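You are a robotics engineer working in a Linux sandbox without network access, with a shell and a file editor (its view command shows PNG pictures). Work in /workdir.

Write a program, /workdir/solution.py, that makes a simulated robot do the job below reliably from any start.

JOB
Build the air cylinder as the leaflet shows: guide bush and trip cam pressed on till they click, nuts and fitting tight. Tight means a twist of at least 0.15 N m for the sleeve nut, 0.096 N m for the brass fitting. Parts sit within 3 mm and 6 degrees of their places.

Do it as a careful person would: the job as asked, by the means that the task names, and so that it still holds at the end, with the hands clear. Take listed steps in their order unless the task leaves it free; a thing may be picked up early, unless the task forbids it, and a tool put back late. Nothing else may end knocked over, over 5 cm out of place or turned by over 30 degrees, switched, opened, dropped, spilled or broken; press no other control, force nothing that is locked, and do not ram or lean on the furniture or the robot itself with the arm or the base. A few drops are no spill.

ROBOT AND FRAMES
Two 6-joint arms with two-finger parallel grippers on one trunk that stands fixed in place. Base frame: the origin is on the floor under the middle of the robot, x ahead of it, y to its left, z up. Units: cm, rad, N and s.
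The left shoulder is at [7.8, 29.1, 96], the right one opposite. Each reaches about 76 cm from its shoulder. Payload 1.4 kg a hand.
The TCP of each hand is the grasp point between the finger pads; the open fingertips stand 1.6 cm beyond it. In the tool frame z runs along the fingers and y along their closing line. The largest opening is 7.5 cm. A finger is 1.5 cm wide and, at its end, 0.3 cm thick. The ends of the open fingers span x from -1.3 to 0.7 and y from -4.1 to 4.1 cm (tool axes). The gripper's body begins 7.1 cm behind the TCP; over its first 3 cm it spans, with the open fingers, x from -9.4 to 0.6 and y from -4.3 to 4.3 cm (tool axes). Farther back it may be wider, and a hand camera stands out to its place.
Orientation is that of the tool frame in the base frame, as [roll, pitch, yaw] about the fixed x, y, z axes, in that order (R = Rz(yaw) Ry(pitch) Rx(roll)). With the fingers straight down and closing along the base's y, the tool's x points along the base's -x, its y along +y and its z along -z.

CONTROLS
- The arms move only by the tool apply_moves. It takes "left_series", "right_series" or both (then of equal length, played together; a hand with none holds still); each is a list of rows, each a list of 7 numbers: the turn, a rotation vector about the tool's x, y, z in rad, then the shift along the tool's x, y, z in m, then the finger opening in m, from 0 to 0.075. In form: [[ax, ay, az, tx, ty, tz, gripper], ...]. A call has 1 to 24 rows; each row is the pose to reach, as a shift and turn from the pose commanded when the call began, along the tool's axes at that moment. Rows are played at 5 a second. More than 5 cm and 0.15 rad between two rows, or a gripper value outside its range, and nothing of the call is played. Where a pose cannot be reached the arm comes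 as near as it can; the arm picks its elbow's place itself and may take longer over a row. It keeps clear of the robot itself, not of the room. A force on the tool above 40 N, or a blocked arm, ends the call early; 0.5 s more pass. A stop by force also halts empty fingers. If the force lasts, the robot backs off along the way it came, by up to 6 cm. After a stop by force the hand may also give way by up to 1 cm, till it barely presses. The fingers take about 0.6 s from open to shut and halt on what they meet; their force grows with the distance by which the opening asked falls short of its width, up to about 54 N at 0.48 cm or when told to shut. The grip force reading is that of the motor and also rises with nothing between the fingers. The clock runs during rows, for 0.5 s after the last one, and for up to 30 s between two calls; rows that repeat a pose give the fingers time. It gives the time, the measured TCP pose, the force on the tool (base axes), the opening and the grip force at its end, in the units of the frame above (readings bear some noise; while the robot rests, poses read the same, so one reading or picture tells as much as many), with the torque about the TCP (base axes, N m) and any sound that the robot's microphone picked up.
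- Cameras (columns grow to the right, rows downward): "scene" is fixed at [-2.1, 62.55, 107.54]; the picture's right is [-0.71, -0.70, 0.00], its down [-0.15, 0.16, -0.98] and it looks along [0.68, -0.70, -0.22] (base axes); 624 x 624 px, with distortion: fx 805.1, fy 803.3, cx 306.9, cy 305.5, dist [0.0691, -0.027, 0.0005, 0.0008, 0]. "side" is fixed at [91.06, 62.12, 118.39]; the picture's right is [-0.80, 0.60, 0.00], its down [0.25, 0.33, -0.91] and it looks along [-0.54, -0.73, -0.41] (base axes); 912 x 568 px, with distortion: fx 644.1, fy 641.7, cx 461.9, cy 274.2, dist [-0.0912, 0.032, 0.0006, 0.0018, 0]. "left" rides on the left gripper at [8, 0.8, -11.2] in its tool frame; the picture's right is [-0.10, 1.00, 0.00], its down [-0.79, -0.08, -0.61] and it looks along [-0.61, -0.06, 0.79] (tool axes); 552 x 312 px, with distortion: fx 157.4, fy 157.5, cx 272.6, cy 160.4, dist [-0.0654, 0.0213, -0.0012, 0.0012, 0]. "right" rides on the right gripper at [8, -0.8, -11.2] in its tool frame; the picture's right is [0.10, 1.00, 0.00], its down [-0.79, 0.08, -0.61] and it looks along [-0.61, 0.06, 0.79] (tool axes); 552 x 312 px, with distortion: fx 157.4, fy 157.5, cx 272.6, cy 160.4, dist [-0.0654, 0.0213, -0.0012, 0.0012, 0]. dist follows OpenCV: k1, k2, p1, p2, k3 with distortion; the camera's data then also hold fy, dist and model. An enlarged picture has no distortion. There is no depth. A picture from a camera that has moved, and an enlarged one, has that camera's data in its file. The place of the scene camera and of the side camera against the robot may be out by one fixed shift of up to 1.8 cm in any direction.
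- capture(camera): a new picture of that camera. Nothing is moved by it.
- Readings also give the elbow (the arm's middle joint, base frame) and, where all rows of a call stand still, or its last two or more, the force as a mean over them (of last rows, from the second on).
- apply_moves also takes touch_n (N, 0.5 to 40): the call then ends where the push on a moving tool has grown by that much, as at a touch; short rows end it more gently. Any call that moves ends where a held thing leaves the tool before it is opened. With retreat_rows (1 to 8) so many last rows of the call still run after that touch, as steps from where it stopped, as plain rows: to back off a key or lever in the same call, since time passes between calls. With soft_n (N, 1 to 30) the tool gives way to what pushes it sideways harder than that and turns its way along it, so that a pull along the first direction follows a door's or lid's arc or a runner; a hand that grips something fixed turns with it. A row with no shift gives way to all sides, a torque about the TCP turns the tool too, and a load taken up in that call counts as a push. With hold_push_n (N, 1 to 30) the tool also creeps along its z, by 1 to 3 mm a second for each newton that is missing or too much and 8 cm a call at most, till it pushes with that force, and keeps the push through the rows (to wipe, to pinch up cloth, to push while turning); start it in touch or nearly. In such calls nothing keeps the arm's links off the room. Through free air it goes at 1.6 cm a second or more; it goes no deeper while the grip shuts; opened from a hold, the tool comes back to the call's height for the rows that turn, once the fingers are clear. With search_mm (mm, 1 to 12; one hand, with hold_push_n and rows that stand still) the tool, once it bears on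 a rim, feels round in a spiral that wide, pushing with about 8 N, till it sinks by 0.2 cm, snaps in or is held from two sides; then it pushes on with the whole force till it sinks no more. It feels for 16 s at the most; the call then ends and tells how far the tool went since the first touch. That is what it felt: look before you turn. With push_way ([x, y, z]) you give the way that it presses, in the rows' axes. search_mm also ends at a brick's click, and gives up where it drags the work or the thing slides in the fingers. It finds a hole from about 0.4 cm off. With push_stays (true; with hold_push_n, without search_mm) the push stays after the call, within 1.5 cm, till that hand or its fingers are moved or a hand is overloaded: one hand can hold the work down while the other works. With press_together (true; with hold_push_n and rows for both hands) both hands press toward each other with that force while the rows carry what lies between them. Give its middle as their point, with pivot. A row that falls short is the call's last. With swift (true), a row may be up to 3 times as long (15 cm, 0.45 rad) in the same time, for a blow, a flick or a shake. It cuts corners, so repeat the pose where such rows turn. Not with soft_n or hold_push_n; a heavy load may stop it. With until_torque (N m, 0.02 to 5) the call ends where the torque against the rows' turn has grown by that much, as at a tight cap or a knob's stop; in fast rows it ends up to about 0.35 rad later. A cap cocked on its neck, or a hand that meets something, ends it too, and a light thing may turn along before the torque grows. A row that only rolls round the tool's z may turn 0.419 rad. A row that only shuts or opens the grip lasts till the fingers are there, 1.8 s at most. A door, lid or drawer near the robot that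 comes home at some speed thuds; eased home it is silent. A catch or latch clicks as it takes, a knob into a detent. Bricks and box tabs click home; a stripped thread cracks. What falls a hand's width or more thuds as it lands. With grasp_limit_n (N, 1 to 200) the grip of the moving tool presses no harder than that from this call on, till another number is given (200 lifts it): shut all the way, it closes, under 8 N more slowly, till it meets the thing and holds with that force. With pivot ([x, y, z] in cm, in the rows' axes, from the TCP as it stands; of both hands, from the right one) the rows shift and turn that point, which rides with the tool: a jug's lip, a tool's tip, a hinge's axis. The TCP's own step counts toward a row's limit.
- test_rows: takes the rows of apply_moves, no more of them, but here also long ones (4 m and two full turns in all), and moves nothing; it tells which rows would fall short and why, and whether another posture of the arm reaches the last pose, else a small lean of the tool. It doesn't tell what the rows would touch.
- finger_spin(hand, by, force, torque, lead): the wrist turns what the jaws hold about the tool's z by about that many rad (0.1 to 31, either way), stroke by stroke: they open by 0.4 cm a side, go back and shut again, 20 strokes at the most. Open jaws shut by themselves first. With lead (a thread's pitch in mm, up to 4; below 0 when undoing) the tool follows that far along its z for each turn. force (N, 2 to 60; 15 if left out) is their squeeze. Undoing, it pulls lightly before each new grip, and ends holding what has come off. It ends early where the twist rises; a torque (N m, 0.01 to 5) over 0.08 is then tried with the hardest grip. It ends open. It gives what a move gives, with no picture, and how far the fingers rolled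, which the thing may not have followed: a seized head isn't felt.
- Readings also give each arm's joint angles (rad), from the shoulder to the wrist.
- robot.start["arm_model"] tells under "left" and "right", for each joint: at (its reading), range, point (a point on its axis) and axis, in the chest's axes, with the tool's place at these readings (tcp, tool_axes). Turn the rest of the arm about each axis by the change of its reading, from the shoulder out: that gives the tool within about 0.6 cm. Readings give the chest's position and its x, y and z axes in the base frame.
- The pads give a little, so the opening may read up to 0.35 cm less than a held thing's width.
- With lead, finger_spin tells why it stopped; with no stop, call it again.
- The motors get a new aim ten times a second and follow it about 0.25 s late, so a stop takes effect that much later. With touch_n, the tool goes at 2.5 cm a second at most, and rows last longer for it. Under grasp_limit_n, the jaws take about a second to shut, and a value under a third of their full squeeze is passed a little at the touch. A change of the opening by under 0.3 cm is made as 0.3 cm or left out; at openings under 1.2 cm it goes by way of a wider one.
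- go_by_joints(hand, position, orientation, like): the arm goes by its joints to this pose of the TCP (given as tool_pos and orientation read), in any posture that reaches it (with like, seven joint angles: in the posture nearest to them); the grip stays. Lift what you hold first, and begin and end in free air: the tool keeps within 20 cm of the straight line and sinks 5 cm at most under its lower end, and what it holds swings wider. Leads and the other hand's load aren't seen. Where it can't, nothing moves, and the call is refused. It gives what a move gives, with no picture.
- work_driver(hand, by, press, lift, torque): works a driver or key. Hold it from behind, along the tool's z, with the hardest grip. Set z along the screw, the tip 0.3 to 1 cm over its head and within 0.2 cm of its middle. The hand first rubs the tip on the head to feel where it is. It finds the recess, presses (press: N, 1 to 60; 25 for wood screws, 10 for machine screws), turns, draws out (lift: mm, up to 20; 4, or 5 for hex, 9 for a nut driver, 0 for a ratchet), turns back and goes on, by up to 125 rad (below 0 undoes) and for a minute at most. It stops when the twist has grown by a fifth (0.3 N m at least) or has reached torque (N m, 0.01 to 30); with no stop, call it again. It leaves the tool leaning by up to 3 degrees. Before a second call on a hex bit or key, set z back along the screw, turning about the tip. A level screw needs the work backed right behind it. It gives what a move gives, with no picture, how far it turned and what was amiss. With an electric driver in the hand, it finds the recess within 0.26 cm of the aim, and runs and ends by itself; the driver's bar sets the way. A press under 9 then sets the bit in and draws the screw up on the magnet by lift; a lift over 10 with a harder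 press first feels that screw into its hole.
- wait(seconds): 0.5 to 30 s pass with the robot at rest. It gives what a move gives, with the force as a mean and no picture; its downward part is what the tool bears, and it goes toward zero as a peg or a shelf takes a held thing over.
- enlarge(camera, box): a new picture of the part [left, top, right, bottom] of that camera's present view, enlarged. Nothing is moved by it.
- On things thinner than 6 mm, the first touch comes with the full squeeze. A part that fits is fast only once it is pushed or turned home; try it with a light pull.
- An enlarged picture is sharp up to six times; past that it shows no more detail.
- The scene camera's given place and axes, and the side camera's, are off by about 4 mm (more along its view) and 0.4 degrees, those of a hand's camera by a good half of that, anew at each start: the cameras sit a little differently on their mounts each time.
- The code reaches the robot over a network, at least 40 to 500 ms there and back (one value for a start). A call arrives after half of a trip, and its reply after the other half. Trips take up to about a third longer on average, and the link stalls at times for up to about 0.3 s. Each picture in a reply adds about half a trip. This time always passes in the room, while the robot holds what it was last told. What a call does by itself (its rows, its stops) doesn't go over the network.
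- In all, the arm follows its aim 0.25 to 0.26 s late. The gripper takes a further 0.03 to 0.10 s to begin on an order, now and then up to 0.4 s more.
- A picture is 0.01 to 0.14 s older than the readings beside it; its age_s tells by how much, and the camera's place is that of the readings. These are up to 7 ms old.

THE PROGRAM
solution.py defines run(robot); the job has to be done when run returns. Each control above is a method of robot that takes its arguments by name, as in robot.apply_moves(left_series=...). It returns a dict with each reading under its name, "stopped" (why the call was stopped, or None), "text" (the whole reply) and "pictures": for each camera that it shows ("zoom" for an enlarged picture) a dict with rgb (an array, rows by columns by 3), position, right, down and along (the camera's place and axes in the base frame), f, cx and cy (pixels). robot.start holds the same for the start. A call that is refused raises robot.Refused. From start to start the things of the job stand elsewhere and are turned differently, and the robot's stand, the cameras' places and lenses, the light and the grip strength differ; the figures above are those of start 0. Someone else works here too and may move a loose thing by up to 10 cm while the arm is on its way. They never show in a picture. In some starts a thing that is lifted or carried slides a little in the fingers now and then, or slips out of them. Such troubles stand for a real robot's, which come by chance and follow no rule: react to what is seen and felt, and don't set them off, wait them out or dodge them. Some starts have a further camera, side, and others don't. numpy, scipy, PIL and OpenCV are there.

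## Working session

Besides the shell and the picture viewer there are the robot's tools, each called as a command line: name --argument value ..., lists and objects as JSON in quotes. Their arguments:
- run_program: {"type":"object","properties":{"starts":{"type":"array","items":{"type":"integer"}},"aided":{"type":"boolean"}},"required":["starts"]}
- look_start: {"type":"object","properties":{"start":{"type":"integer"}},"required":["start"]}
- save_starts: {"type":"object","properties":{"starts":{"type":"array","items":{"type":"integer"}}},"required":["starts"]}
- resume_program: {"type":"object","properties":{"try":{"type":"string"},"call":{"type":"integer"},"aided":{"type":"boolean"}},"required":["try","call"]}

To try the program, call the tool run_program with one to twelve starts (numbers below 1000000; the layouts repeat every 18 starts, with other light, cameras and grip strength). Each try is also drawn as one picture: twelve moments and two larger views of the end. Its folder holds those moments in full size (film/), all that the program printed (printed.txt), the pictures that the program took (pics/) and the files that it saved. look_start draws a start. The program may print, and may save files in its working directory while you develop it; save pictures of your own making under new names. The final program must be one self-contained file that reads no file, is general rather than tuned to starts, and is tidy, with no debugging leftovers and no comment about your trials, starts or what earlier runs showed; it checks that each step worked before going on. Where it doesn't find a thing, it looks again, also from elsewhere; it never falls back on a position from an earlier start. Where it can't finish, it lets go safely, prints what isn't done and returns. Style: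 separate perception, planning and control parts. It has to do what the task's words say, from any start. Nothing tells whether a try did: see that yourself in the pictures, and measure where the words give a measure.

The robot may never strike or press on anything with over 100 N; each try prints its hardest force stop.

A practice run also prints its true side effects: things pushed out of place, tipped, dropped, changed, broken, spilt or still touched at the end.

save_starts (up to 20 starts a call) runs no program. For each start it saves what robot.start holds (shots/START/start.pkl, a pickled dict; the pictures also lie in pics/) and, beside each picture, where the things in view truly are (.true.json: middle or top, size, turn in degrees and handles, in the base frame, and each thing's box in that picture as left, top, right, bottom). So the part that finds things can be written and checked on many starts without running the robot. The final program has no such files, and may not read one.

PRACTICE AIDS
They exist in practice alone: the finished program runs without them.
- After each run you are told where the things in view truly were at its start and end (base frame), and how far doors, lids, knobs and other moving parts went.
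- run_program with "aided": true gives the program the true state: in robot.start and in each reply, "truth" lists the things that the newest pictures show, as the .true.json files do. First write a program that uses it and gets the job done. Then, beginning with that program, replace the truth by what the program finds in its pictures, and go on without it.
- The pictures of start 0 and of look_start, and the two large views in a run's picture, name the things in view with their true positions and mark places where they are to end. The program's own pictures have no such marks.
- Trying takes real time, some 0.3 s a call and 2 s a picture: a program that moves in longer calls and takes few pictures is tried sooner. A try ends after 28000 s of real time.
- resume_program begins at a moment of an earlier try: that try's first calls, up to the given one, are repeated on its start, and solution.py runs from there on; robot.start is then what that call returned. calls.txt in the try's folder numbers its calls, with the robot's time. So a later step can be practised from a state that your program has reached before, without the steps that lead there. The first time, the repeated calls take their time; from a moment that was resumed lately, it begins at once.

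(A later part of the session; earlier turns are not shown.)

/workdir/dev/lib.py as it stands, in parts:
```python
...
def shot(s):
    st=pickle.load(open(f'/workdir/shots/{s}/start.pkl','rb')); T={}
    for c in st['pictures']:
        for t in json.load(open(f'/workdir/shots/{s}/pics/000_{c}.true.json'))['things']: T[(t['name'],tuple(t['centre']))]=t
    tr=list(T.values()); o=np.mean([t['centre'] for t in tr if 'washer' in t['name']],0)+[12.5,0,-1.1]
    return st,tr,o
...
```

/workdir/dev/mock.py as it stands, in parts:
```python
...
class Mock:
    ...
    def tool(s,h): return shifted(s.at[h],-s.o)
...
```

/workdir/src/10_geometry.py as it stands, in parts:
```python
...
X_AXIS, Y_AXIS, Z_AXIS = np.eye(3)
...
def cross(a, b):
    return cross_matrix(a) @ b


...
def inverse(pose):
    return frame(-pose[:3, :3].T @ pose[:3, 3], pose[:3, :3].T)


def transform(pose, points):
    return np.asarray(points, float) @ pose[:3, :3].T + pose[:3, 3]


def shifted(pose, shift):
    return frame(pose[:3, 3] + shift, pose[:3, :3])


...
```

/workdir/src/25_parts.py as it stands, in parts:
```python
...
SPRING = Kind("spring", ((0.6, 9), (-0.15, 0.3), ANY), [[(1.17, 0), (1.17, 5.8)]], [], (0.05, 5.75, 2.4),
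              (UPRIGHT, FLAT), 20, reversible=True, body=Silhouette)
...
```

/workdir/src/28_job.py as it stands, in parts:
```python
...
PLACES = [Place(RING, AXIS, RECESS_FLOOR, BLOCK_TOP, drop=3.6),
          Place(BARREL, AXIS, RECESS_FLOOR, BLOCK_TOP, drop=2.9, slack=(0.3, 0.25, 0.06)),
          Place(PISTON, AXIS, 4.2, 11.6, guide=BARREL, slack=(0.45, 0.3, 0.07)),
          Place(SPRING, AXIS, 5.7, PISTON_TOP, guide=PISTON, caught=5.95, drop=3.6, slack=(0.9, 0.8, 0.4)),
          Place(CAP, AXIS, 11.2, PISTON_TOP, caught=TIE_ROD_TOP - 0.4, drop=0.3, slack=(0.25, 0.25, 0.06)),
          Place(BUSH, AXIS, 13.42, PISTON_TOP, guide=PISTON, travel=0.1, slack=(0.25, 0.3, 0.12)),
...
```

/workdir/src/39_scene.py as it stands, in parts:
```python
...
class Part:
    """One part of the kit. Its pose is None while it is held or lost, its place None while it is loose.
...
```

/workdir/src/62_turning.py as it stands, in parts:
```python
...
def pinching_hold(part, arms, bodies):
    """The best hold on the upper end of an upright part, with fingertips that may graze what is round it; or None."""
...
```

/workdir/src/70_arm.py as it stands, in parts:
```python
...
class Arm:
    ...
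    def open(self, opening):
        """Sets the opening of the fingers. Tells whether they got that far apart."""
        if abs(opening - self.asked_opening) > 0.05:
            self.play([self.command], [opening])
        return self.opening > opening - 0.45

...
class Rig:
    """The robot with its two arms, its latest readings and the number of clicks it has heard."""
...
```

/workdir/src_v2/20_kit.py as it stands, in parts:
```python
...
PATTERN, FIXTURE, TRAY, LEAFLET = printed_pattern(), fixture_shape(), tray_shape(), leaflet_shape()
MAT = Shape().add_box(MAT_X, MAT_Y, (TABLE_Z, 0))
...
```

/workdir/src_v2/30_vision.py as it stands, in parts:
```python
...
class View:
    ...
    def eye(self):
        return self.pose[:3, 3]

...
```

```bash
cd /workdir && grep -h "PLAN spring" runs/023_start*/log.txt; cat > /tmp/p1.py <<'E'
exec(open('/workdir/dev/lib.py').read())
def note(*a): pass
def describe(h):
    g=inverse(h.station.pose)@h.tool; lean=np.degrees(np.arctan2(g[:3,2]@cross(g[:3,1],Z_AXIS),-g[2,2]))
    tip=transform(h.tool,[(-.6,0,1.6),(.49,0,1.6)]); tip=tip[tip[:,2].argmin()]
    return '[%s t%d l%d az%d r%.0f o%.1f c%.1f tip %s]'%(h.arm.side[0],np.degrees(np.arccos(-h.tool[2,2])),round(lean),np.degrees(np.arctan2(h.tool[1,1],h.tool[0,1]))%180,h.rise,h.opening,h.cost,tip.round(2))
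class Rb:
    class Refused(Exception): pass
def arms_of(l):
    st,tr,o=shot(l); r=Rb(); r.start=st; return Rig(r,o).arms
bodies=[(FIXTURE,np.eye(4)),(MAT,np.eye(4))]+[(p.kind.shape,p.pose) for p in PLACES[:3]]
if __name__=='__main__':
  for l in (0,13,2,12,11,4,7,1):
    arms=arms_of(l); out=[]
    for off in ((0.2,0.1),(-0.2,0.2),(0,-0.3),(-.25,-.1)):
        h=pinching_hold(Part(SPRING,shifted(PLACES[3].rest,(*off,0.5))),arms,bodies); out.append(describe(h) if h else None)
    print(l,*out,flush=True)
E
export OMP_NUM_THREADS=1 OPENBLAS_NUM_THREADS=1; time python3 /tmp/p1.py
```

```text
 544  290 #180 PLAN spring 4.4 [l t60 l60 r10 c1.7 at [9.7 1.8 3. ]] [l t59 l60 r11 c2.2 at [ 0.  0. 10.]]
 533  240 #168 PLAN spring 2.8 [l t30 l30 r4 c0.0 at [12.3  7.3  3. ]] [l t29 l30 r10 c2.7 at [ 0.   0.  11.5]]
 555  246 #184 PLAN spring 2.8 [r t39 l40 r2 c0.1 at [-17.6  19.8   2.9]] [r t40 l40 r11 c2.3 at [ 0.  0. 10.]]
 567  282 #198 PLAN spring 2.8 [r t39 l40 r2 c0.1 at [-19.3   1.6   3. ]] [r t40 l40 r11 c2.3 at [ 0.  0. 10.]]
 565  291 #193 PLAN spring 2.9 [r t40 l40 r4 c0.1 at [ 7.6 -8.3  2.9]] [r t40 l40 r10 c2.9 at [ 0.   0.  10.8]]
 580  302 #204 PLAN spring 2.8 [l t40 l40 r2 c0.1 at [ 8.9 17.7  3. ]] [l t40 l40 r13 c2.3 at [ 0.  0. 10.]]
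 593  312 #210 PLAN spring 2.8 [l t41 l40 r2 c0.1 at [ 8.9 17.7  3. ]] [l t40 l40 r13 c2.3 at [ 0.  0. 10.]]
 741  350 #241 PLAN spring 2.9 [r t48 l50 r4 c0.1 at [-16.2 -22.4   2.9]] [r t50 l50 r12 c2.8 at [ 0.   0.  10.8]]
 764  368 #248 PLAN spring 2.9 [r t43 l50 r4 c0.1 at [-16.2 -22.3   2.9]] [r t50 l50 r12 c2.8 at [ 0.   0.  10.8]]
 791  340 #232 PLAN spring 2.8 [r t39 l40 r2 c0.1 at [-17.7   3.1   2.9]] [r t40 l40 r11 c2.6 at [ 0.  0. 10.]]
 934  397 #311 PLAN spring 2.8 [r t30 l30 r4 c0.0 at [ 5.1 18.9  2.9]] [r t29 l30 r10 c2.8 at [ 0.   0.  11.5]]
0 [r t90 l90 az135 r12 o3.8 c2.1 tip [ 0.52  0.42 11.76]] [l t90 l90 az44 r12 o3.8 c2.1 tip [ 0.12 -0.12 11.76]] [l t90 l90 az44 r12 o3.8 c2.1 tip [ 0.32 -0.62 11.76]] [l t90 l90 az44 r12 o3.8 c2.1 tip [ 0.07 -0.42 11.76]]
13 [r t90 l90 az149 r12 o3.8 c2.2 tip [ 0.43  0.49 11.76]] [l t90 l90 az44 r12 o3.8 c2.1 tip [ 0.12 -0.12 11.76]] [l t90 l90 az44 r12 o3.8 c2.1 tip [ 0.32 -0.62 11.76]] [l t90 l90 az44 r12 o3.8 c2.1 tip [ 0.07 -0.42 11.76]]
2 [r t90 l90 az135 r12 o3.8 c2.1 tip [ 0.52  0.42 11.76]] [r t90 l90 az135 r12 o3.8 c2.1 tip [ 0.12  0.52 11.76]] [r t90 l90 az135 r12 o3.8 c2.2 tip [ 0.32  0.02 11.76]] [r t90 l90 az135 r12 o3.8 c2.2 tip [ 0.07  0.22 11.76]]
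12 [r t90 l90 az149 r12 o3.8 c2.2 tip [ 0.43  0.49 11.76]] [r t90 l90 az135 r12 o3.8 c2.4 tip [ 0.12  0.52 11.76]] [l t90 l90 az30 r12 o3.8 c2.5 tip [ 0.23 -0.69 11.76]] [r t90 l90 az149 r12 o3.8 c2.4 tip [-0.02  0.29 11.76]]
11 [l t90 l90 az44 r12 o3.8 c2.4 tip [ 0.52 -0.22 11.76]] [l t90 l90 az44 r12 o3.8 c2.2 tip [ 0.12 -0.12 11.76]] [l t90 l90 az44 r12 o3.8 c2.3 tip [ 0.32 -0.62 11.76]] [l t90 l90 az44 r12 o3.8 c2.2 tip [ 0.07 -0.42 11.76]]
4 [r t90 l90 az149 r12 o3.8 c2.8 tip [ 0.43  0.49 11.76]] [l t90 l90 az30 r12 o3.8 c3.1 tip [ 0.03 -0.19 11.76]] [l t90 l90 az30 r12 o3.8 c3.0 tip [ 0.23 -0.69 11.76]] [r t90 l90 az149 r12 o3.8 c3.0 tip [-0.02  0.29 11.76]]
7 [l t90 l90 az59 r12 o3.8 c2.8 tip [ 0.59 -0.13 11.76]] [l t90 l90 az44 r12 o3.8 c2.8 tip [ 0.12 -0.12 11.76]] [l t90 l90 az44 r12 o3.8 c2.8 tip [ 0.32 -0.62 11.76]] [l t90 l90 az44 r12 o3.8 c2.8 tip [ 0.07 -0.42 11.76]]
1 [r t0 l0 az45 r6 o3.1 c4.6 tip [-0.19  0.49 11.75]] [r t0 l0 az45 r6 o3.8 c4.4 tip [-0.59  0.59 11.75]] [r t0 l0 az59 r6 o3.8 c4.4 tip [ 0.48 -0.58 11.75]] [r t0 l0 az45 r6 o3.1 c5.0 tip [-0.64  0.29 11.75]]
real	0m38.078s
user	0m37.499s
sys	0m0.529s
```

```bash
cd /workdir && wc -l src/*.py && ls dev runs | head -120 && cat build.sh
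```

```text
    19 src/00_head.py
   248 src/10_geometry.py
    65 src/20_kit.py
    82 src/25_parts.py
    40 src/27_hand.py
    39 src/28_job.py
   262 src/30_vision.py
    85 src/35_fitting.py
   203 src/37_finding.py
    23 src/38_room.py
    81 src/39_scene.py
   158 src/50_kinematics.py
   139 src/55_paths.py
    42 src/58_viewpoints.py
   300 src/60_grasps.py
    72 src/62_turning.py
   197 src/70_arm.py
   150 src/75_eyes.py
   143 src/80_survey.py
   215 src/85_handling.py
   156 src/87_fastening.py
   138 src/90_job.py
  2857 total
dev:
armdata.pkl
calib.py
cams.pkl
cams2.pkl
cams3.pkl
dimfit.py
e0.py
e1.py
e10.py
e11.py
e12.py
e13.py
e14.py
e2.py
e3.py
e4.py
e5.py
e6.py
e7.py
e8.py
e9.py
ed.py
explib.py
findtest.py
fixed.pkl
grip.pkl
joints.py
lg.sh
lib.py
mock.py
note.py
ortho.py
plantest.py
reeval.py
replay.py
roomfit.py
rooms.pkl
sight.py
truthfit.pkl
truthfit.py
washtest.py
why.py
why2.py

runs:
001_start0
003_start0
004_start10
004_start11
004_start13
004_start14
004_start16
004_start3
004_start4
004_start5
004_start7
004_start9
005_start0
005_start11
005_start13
006_start10
006_start11
006_start9
007_start0
007_start15
008_start19
008_start31
009_start19
009_start31
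010_start18
010_start20
010_start21
010_start22
010_start23
010_start24
010_start25
010_start26
011_start27
011_start28
011_start29
011_start30
011_start32
011_start33
011_start34
011_start35
012_start46
012_start52
013_start52
014_start46
015_start52
016_start46
017_start44
017_start46
017_start53
018_start44
020_start0
020_start10
020_start5
020_start6
021_start6
022_start6
023_start0
023_start1
023_start11
023_start12
023_start13
023_start2
023_start4
023_start7
#!/bin/bash
cd /workdir && cat src/*.py dev/note.py dev/$1.py > solution.py && python -m pyflakes solution.py 2>/dev/null | head; python -c "import ast;ast.parse(open('/workdir/solution.py').read())"
```

```bash
cd /workdir && cat src/85_handling.py src/62_turning.py
```

```text
# =============================================================================================
# Control: taking parts up and setting them down
# =============================================================================================

def carried_along(kind, old, new, free_tilt=0.0):
    """The least rigid motion that takes a part from one pose to one like another; a tilt up to free_tilt is left."""
    turn = rotation_vector(swing(old[:3, 2], new[:3, 2]))
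    matrix = rotation(turn * max(0.0, 1 - free_tilt / (norm(turn) + 1e-9)))
    if not kind.round:
        x, y, _ = new[:3, :3].T @ matrix @ old[:3, 0]
        matrix = rotation(new[:3, 2] * (np.pi / 4 - (np.arctan2(y, x) + np.pi / 4) % (np.pi / 2))) @ matrix
    return shifted(turned(np.eye(4), matrix, old[:3, 3]), new[:3, 3] - old[:3, 3])


class Handler:
    """Takes parts up, and sets them down under the cameras' guidance."""

    TOUCH, DOWN, HOVER, PROBE = 15, 0.25, 0.45, 0.75
    SPOTS = [radius * heading(2 * np.pi * index / count)
             for radius, count in ((0, 1), (0.22, 6), (0.44, 10)) for index in range(count)]

    def __init__(self, scene, surveyor, inspector):
        self.scene, self.surveyor, self.inspector = scene, surveyor, inspector

    def go_over(self, hold):
        self.surveyor.go(hold.arm, hold.arm.kinematics.angles(hold.top), hold.opening)

    @contextlib.contextmanager
    def visit(self, hold):
        """Brings the hand over a hold, and up from it again whatever happens there."""
        arm = hold.arm
        try:
            self.go_over(hold)
            yield arm
        except Setback:
            arm.shunned.append(hold.tool)
            raise
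        finally:
            way_up = hold.top[:3, 3] - arm.pose[:3, 3]
            if way_up[2] > 0.3 and norm(way_up[:2]) < 3:
                if not arm.held and not arm.open(hold.opening):
                    self.free_fingers(hold)
                arm.glide(shifted(arm.pose, Z_AXIS * way_up[2]), step=0.9)

    @staticmethod
    def free_fingers(hold):
        """Takes fingers that have opened against something back to where they have room, or else eases them off it."""
        arm = hold.arm
        arm.glide(shifted(hold.tool, Z_AXIS * max(0.0, arm.pose[2, 3] - hold.tool[2, 3])), step=0.3)
        if not arm.open(hold.opening):
            arm.open(max(arm.opening - 0.3, hold.width + 0.1))

    def see_under(self, hold, part, poses):
        """Finds how a part lies under the hand that is over a hold."""
        if not self.inspector.look(hold.arm, part, poses):
            self.inspector.look_again(hold.arm, part, poses)
            self.go_over(hold)
            self.inspector.look(hold.arm, part, [part.pose])

    def reach(self, hold, tool, tolerance):
        """Takes the open hand from over a hold down to about that hold."""
        arm = hold.arm
        if hold.rise > 3:
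            arm.glide(shifted(tool, Z_AXIS * hold.rise))
        arm.glide(shifted(tool, -Z_AXIS * 0.07), step=0.5, touch_n=self.TOUCH)
        if arm.pose[2, 3] - tool[2, 3] > 0.4:
            raise Setback("the fingers met something on their way down")
        arm.settle(tool, tolerance)

    def grip(self, part, hold):
        """Grips a part from over a hold, unless it lies otherwise than that was planned for. Tells whether it did."""
        arm, kind, planned = hold.arm, part.kind, part.pose
        self.see_under(hold, part, [planned] + [planned @ FLIP] * (kind in (NUT, BUSH, CAM, FITTING)))
        change = carried_along(kind, planned, part.pose)
        if norm(transform(change, hold.tool[:3, 3]) - hold.tool[:3, 3]) > 0.3 or change[:3, :3].trace() < 2.99:
            return False
        change = change @ frame(planned[:3, 3] - hold.station.pose[:3, 3])
        self.reach(hold, change @ hold.tool, (0.12, 0.12, 0.09 if kind.height < 2 else 0.15))
        held_pose = inverse(arm.pose) @ change @ hold.station.pose
        held_pose[1, 3] = (inverse(hold.tool) @ hold.station.pose)[1, 3]
        if not arm.shut(kind.squeeze, hold.width):
            part.doubted = True
            raise Setback(f"the fingers did not close on the {kind.name}")
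        arm.held, arm.held_pose, arm.good_grip, part.pose = part, held_pose, True, None
        return True

    def take(self, part, hold):
        """Takes a part up, if it lies as the hold was planned for. Tells whether it did."""
        with self.visit(hold):
            return self.grip(part, hold)

    def aim(self, hold):
        """The pose of the tool that brings the held part to a station, as the part now sits in the fingers."""
        arm, station = hold.arm, hold.station
        tool = carried_along(station.kind, hold.tool @ arm.held_pose, station.pose, 0.04 / station.kind.height) @ hold.tool
        if not is_free(arm, tool, hold.width, station.room, -0.1, 0.02):
            raise Setback(f"the {station.kind.name} has moved in the fingers")
        return tool

    def deliver(self, hold):
        """Takes the held part to a station, lets it go there and sees where it has come to rest."""
        part, place = hold.arm.held, hold.station.place
        with self.visit(hold) as arm:
            if not any(self.inspector.see_held(arm, place) for _ in range(2)) and place:
                arm.good_grip, part.misses = False, part.misses + 1
                raise Setback(f"the {part.kind.name} cannot be made out in the fingers")
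            try:
                (self.insert if place else self.lower)(hold)
                arm.held = None
                arm.open(hold.opening)
            finally:
                if not arm.held:
                    pose = arm.pose @ arm.held_pose
                    part.pose, part.inspected = place.rest if place else hold.station.pose, False
                    part.insertions += bool(place)
        poses = [pose]
        if place:
            heights = [0, pose[2, 3] - place.rest[2, 3], place.depth]
            poses = [shifted(place.rest, Z_AXIS * height) for index, height in enumerate(heights)
                     if all(abs(height - other) > 0.4 for other in heights[:index])]
        if not self.inspector.look(arm, part, poses, 0.25, 0.1):
            self.inspector.look_again(arm, part, poses)

    def lower(self, hold):
        """Stands the held part on the mat."""
        arm, tool = hold.arm, self.aim(hold)
        arm.glide(shifted(tool, Z_AXIS * 0.3), step=0.5, touch_n=self.TOUCH)
        if not arm.stop:
            arm.settle(shifted(tool, Z_AXIS * 0.3), (0.3, 0.3, 0.15))
            arm.glide(tool)

    def insert(self, hold):
        """Lowers the held part into its place, till it can be let go."""
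        arm, place, goal = hold.arm, hold.station.place, hold.station.pose
        drop = goal[2, 3] - place.rest[2, 3]
        mouth = max(place.depth - drop, 0)
        for attempt in range(3):
            if attempt or hold.rise > mouth + 2.5:
                arm.glide(shifted(self.aim(hold), Z_AXIS * (mouth + 1)), step=0.8)
                self.inspector.see_held(arm, place, 0.15, 0.05)
            if mouth < 0.15:
                arm.glide(self.aim(hold), step=0.5, touch_n=self.TOUCH)
            elif not self.feel_down(hold, mouth):
                continue
            if drop > place.caught:
                self.centre(arm, goal, place)
            self.inspector.see_held(arm, None, 0.1, 0.03)
            pose = arm.pose @ arm.held_pose
            miss = transform(pose, arm.held.kind.foot) - transform(goal, arm.held.kind.foot)
            note("insert", attempt, "miss", miss, "tilt %.2f" % np.arccos(min(1, pose[2, 2])), "F", arm.reading("wrist_force"))
            if miss[2] < max(place.caught - drop, self.DOWN) and norm(miss[:2]) < 0.45 and pose[2, 2] > 0.96:
                return
        arm.good_grip = False
        raise Setback(f"the {place.kind.name} does not go in")

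    def feel_down(self, hold, mouth):
        """Takes the held part through a mouth at a height over a hold, and on down. Tells whether it went in."""
        arm, place, tool = hold.arm, hold.station.place, self.aim(hold)
        entry = shifted(tool, self.scene.guide_offset(place, place.mouth))
        over = shifted(entry, Z_AXIS * (mouth + self.HOVER))
        arm.glide(shifted(over, Z_AXIS * 0.5), shifted(over, Z_AXIS * 0.25), over, step=0.7)
        arm.settle(over, (0.06, 0.06, 0.15), transform(arm.held_pose, place.kind.foot))
        spot = self.peck(arm, entry, mouth, self.SPOTS)
        if spot is not None and mouth > self.PROBE - 0.2:
            low = shifted(tool, spot + self.scene.guide_offset(place, place.mouth - mouth) - Z_AXIS * 0.2 * (place.travel > 0))
            arm.glide(low, step=0.5, touch_n=self.TOUCH)
            if arm.pose[2, 3] - tool[2, 3] > self.DOWN + 0.1:
                way_on = self.peck(arm, low, arm.pose[2, 3] - low[2, 3], self.SPOTS[1:7])
                arm.glide(shifted(low, 0 if way_on is None else way_on), step=0.5, touch_n=self.TOUCH)
        return spot is not None

    def peck(self, arm, tool, level, spots):
        """Lowers the held part past a level over a pose of the tool, at one spot after another round that pose,
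        till nothing holds it up. Gives the shift to that spot, or None."""
        before = []
        for spot in spots:
            at = shifted(tool, spot + Z_AXIS * level)
            high, low = shifted(at, Z_AXIS * self.HOVER), shifted(at, -Z_AXIS * min(self.PROBE, level + 0.3))
            higher = shifted(high, Z_AXIS * 0.25)
            arm.glide(*([*before, higher, high] if spot.any() else []), low, low, step=0.4)
            note("peck", spot[:2], "sunk %.2f" % (at[2, 3] - arm.pose[2, 3]), "off", (arm.pose - at)[:2, 3], "F", arm.reading("wrist_force"), trace_truth(arm.held.kind, arm.pose @ arm.held_pose))
            if at[2, 3] - arm.pose[2, 3] > min(0.37, level / 2):
                return spot
            before = [higher]
        return None

    def centre(self, arm, goal, place):
        """Brings the foot of the held part right over a place, at the height of a goal, to let it fall from there."""
        kind = arm.held.kind
        goal = shifted(goal, self.scene.guide_offset(place, place.rest[2, 3] - kind.height / 2))
        for _ in range(3):
            self.inspector.see_held(arm, None, 0.1, 0.03)
            tool = carried_along(kind, arm.pose @ arm.held_pose, goal, 0.1 / kind.height) @ arm.pose
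            foot = transform(arm.held_pose, kind.foot)
            note("centre", transform(arm.pose, foot) - transform(goal, kind.foot))
            if norm((transform(arm.pose, foot) - transform(goal, kind.foot)) / (0.07, 0.07, 0.25)) < 1:
                break
            arm.settle(shifted(tool, transform(goal, kind.foot) - transform(tool, foot)), (0.05, 0.05, 0.2), foot)

    def reseat(self, part, hold):
        """Lifts a part that has lodged just over its place a little, and lets it fall from the middle."""
        place, lodged = part.place, part.pose
        with self.visit(hold) as arm:
            part.place = None
            if not self.grip(part, hold):
                return
            try:
                arm.glide(shifted(arm.pose, Z_AXIS * 0.5), step=0.3)
                self.centre(arm, frame(lodged[:3, 3] * Z_AXIS + Z_AXIS * 0.25), place)
            finally:
                arm.held, part.pose, part.inspected = None, lodged, False
        if not self.inspector.look(arm, part, [place.rest, lodged]):
            self.inspector.look_again(arm, part, [place.rest, lodged])


# =============================================================================================
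# Planning: pressing and screwing
# =============================================================================================

def pressing_hold(place, arms, bodies):
    """The most upright hold whose fingertips stand just over a part that rests in its place, or None."""
    leans, top = np.radians(np.arange(-40, 66, 5)), Z_AXIS * (place.kind.height / 2 + 0.3)
    _, back, front, _, _ = FINGER_SECTIONS[0]
    grips = np.array([frame(top, tool_axes(0, lean)) @ frame((-np.interp(lean, (-0.05, 0.05), (back, front)), 0, -FINGERTIP))
                      for lean in leans])
    holds = cheapest_holds([Station(place.kind, place.rest, arms, Obstacles(bodies), grips)], 4 * np.abs(leans))[1]
    return holds and holds[0]


def pinching_hold(part, arms, bodies):
    """The best hold on the upper end of an upright part, with fingertips that may graze what is round it; or None."""
    kind = part.kind
    grips, costs = map(np.array, zip(*grips_across(kind, kind.height / 2 - 0.4, kind.height / 2, kind.width)))
    pose = levelled(kind, part.pose if part.pose[2, 2] > 0 else part.pose @ FLIP)
    holds = cheapest_holds([Station(kind, shifted(pose, Z_AXIS * 0.15), arms, Obstacles(bodies), grips)], costs)[1]
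    return holds and holds[0]


def longest_run(flags):
    """The indices of the longest run of true flags round a circle."""
    order = (np.arange(len(flags)) + np.argmin(flags)) % len(flags)
    return max((list(run) for flag, run in itertools.groupby(order, key=flags.__getitem__) if flag), key=len, default=[])


class Stroke:
    """A way to screw a part on: the hold to come and go by, the opening between the grips, and the
    angles about the part's axis, from the hold, at which the tool starts and ends."""

    PLAY, GAP = 0.45, 0.2

    def __init__(self, hold, start, end):
        self.hold, self.start, self.end = hold, start, end
        self.opening = hold.width + 2 * self.PLAY


def best_stroke(place, height, arms, bodies):
    """The longest stroke with a firm grip on a part that stands up to a height above its place, or None."""
    kind, room, (grips, grip_costs) = place.kind, Obstacles(bodies), grips_of(place.kind)
    grips, grip_costs = grips[grip_costs < 0.45], grip_costs[grip_costs < 0.45]
    seat = Station(kind, place.pose, arms, room, grips, least_rise=height - 0.5)
    entry = Station(kind, shifted(place.pose, Z_AXIS * height), arms, room, grips[:1])
    opening, step, reached = kind.width + 2 * Stroke.PLAY, kind.spins[1], np.isfinite(seat.guesses)
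    weights = np.array([1 / (1 + grip_costs + 0.5 * dislike(arm, seat.tools).max(1)) for arm in arms])

    def widened(hold, angle, way):
        for _ in range(3):
            tool = turned(hold.tool, rotation(Z_AXIS * (angle + way * step / 4)), place.pose[:3, 3])
            if all(is_free(hold.arm, shifted(tool, -Z_AXIS * sink), opening, room, Stroke.GAP) for sink in (0, height)):
                angle += way * step / 4
        return angle

    best, best_worth, hopes = None, 0.0, reached.sum(2) * weights
    for choice in zip(*np.unravel_index(np.argsort(-hopes, axis=None), hopes.shape)):
        if hopes[choice] <= best_worth * 1.05:
            break
        arm, tools = arms[choice[0]], seat.tools[choice[1]]
        run = longest_run([flag and is_free(arm, tool, opening, room, Stroke.GAP)
                           for flag, tool in zip(reached[choice], tools)])
        if len(run) > 1 and len(run) * weights[choice] > best_worth:
            for index in np.argsort(np.abs(np.arange(len(run)) - len(run) / 2)):
                hold = entry.examine(arm, shifted(tools[run[index]], Z_AXIS * height), 0)
                if hold:
                    best, best_worth = (hold, (len(run) - 1 - index) * step, -index * step), len(run) * weights[choice]
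                    break
    return best and Stroke(best[0], widened(best[0], best[1], 1), widened(best[0], best[2], -1))
```

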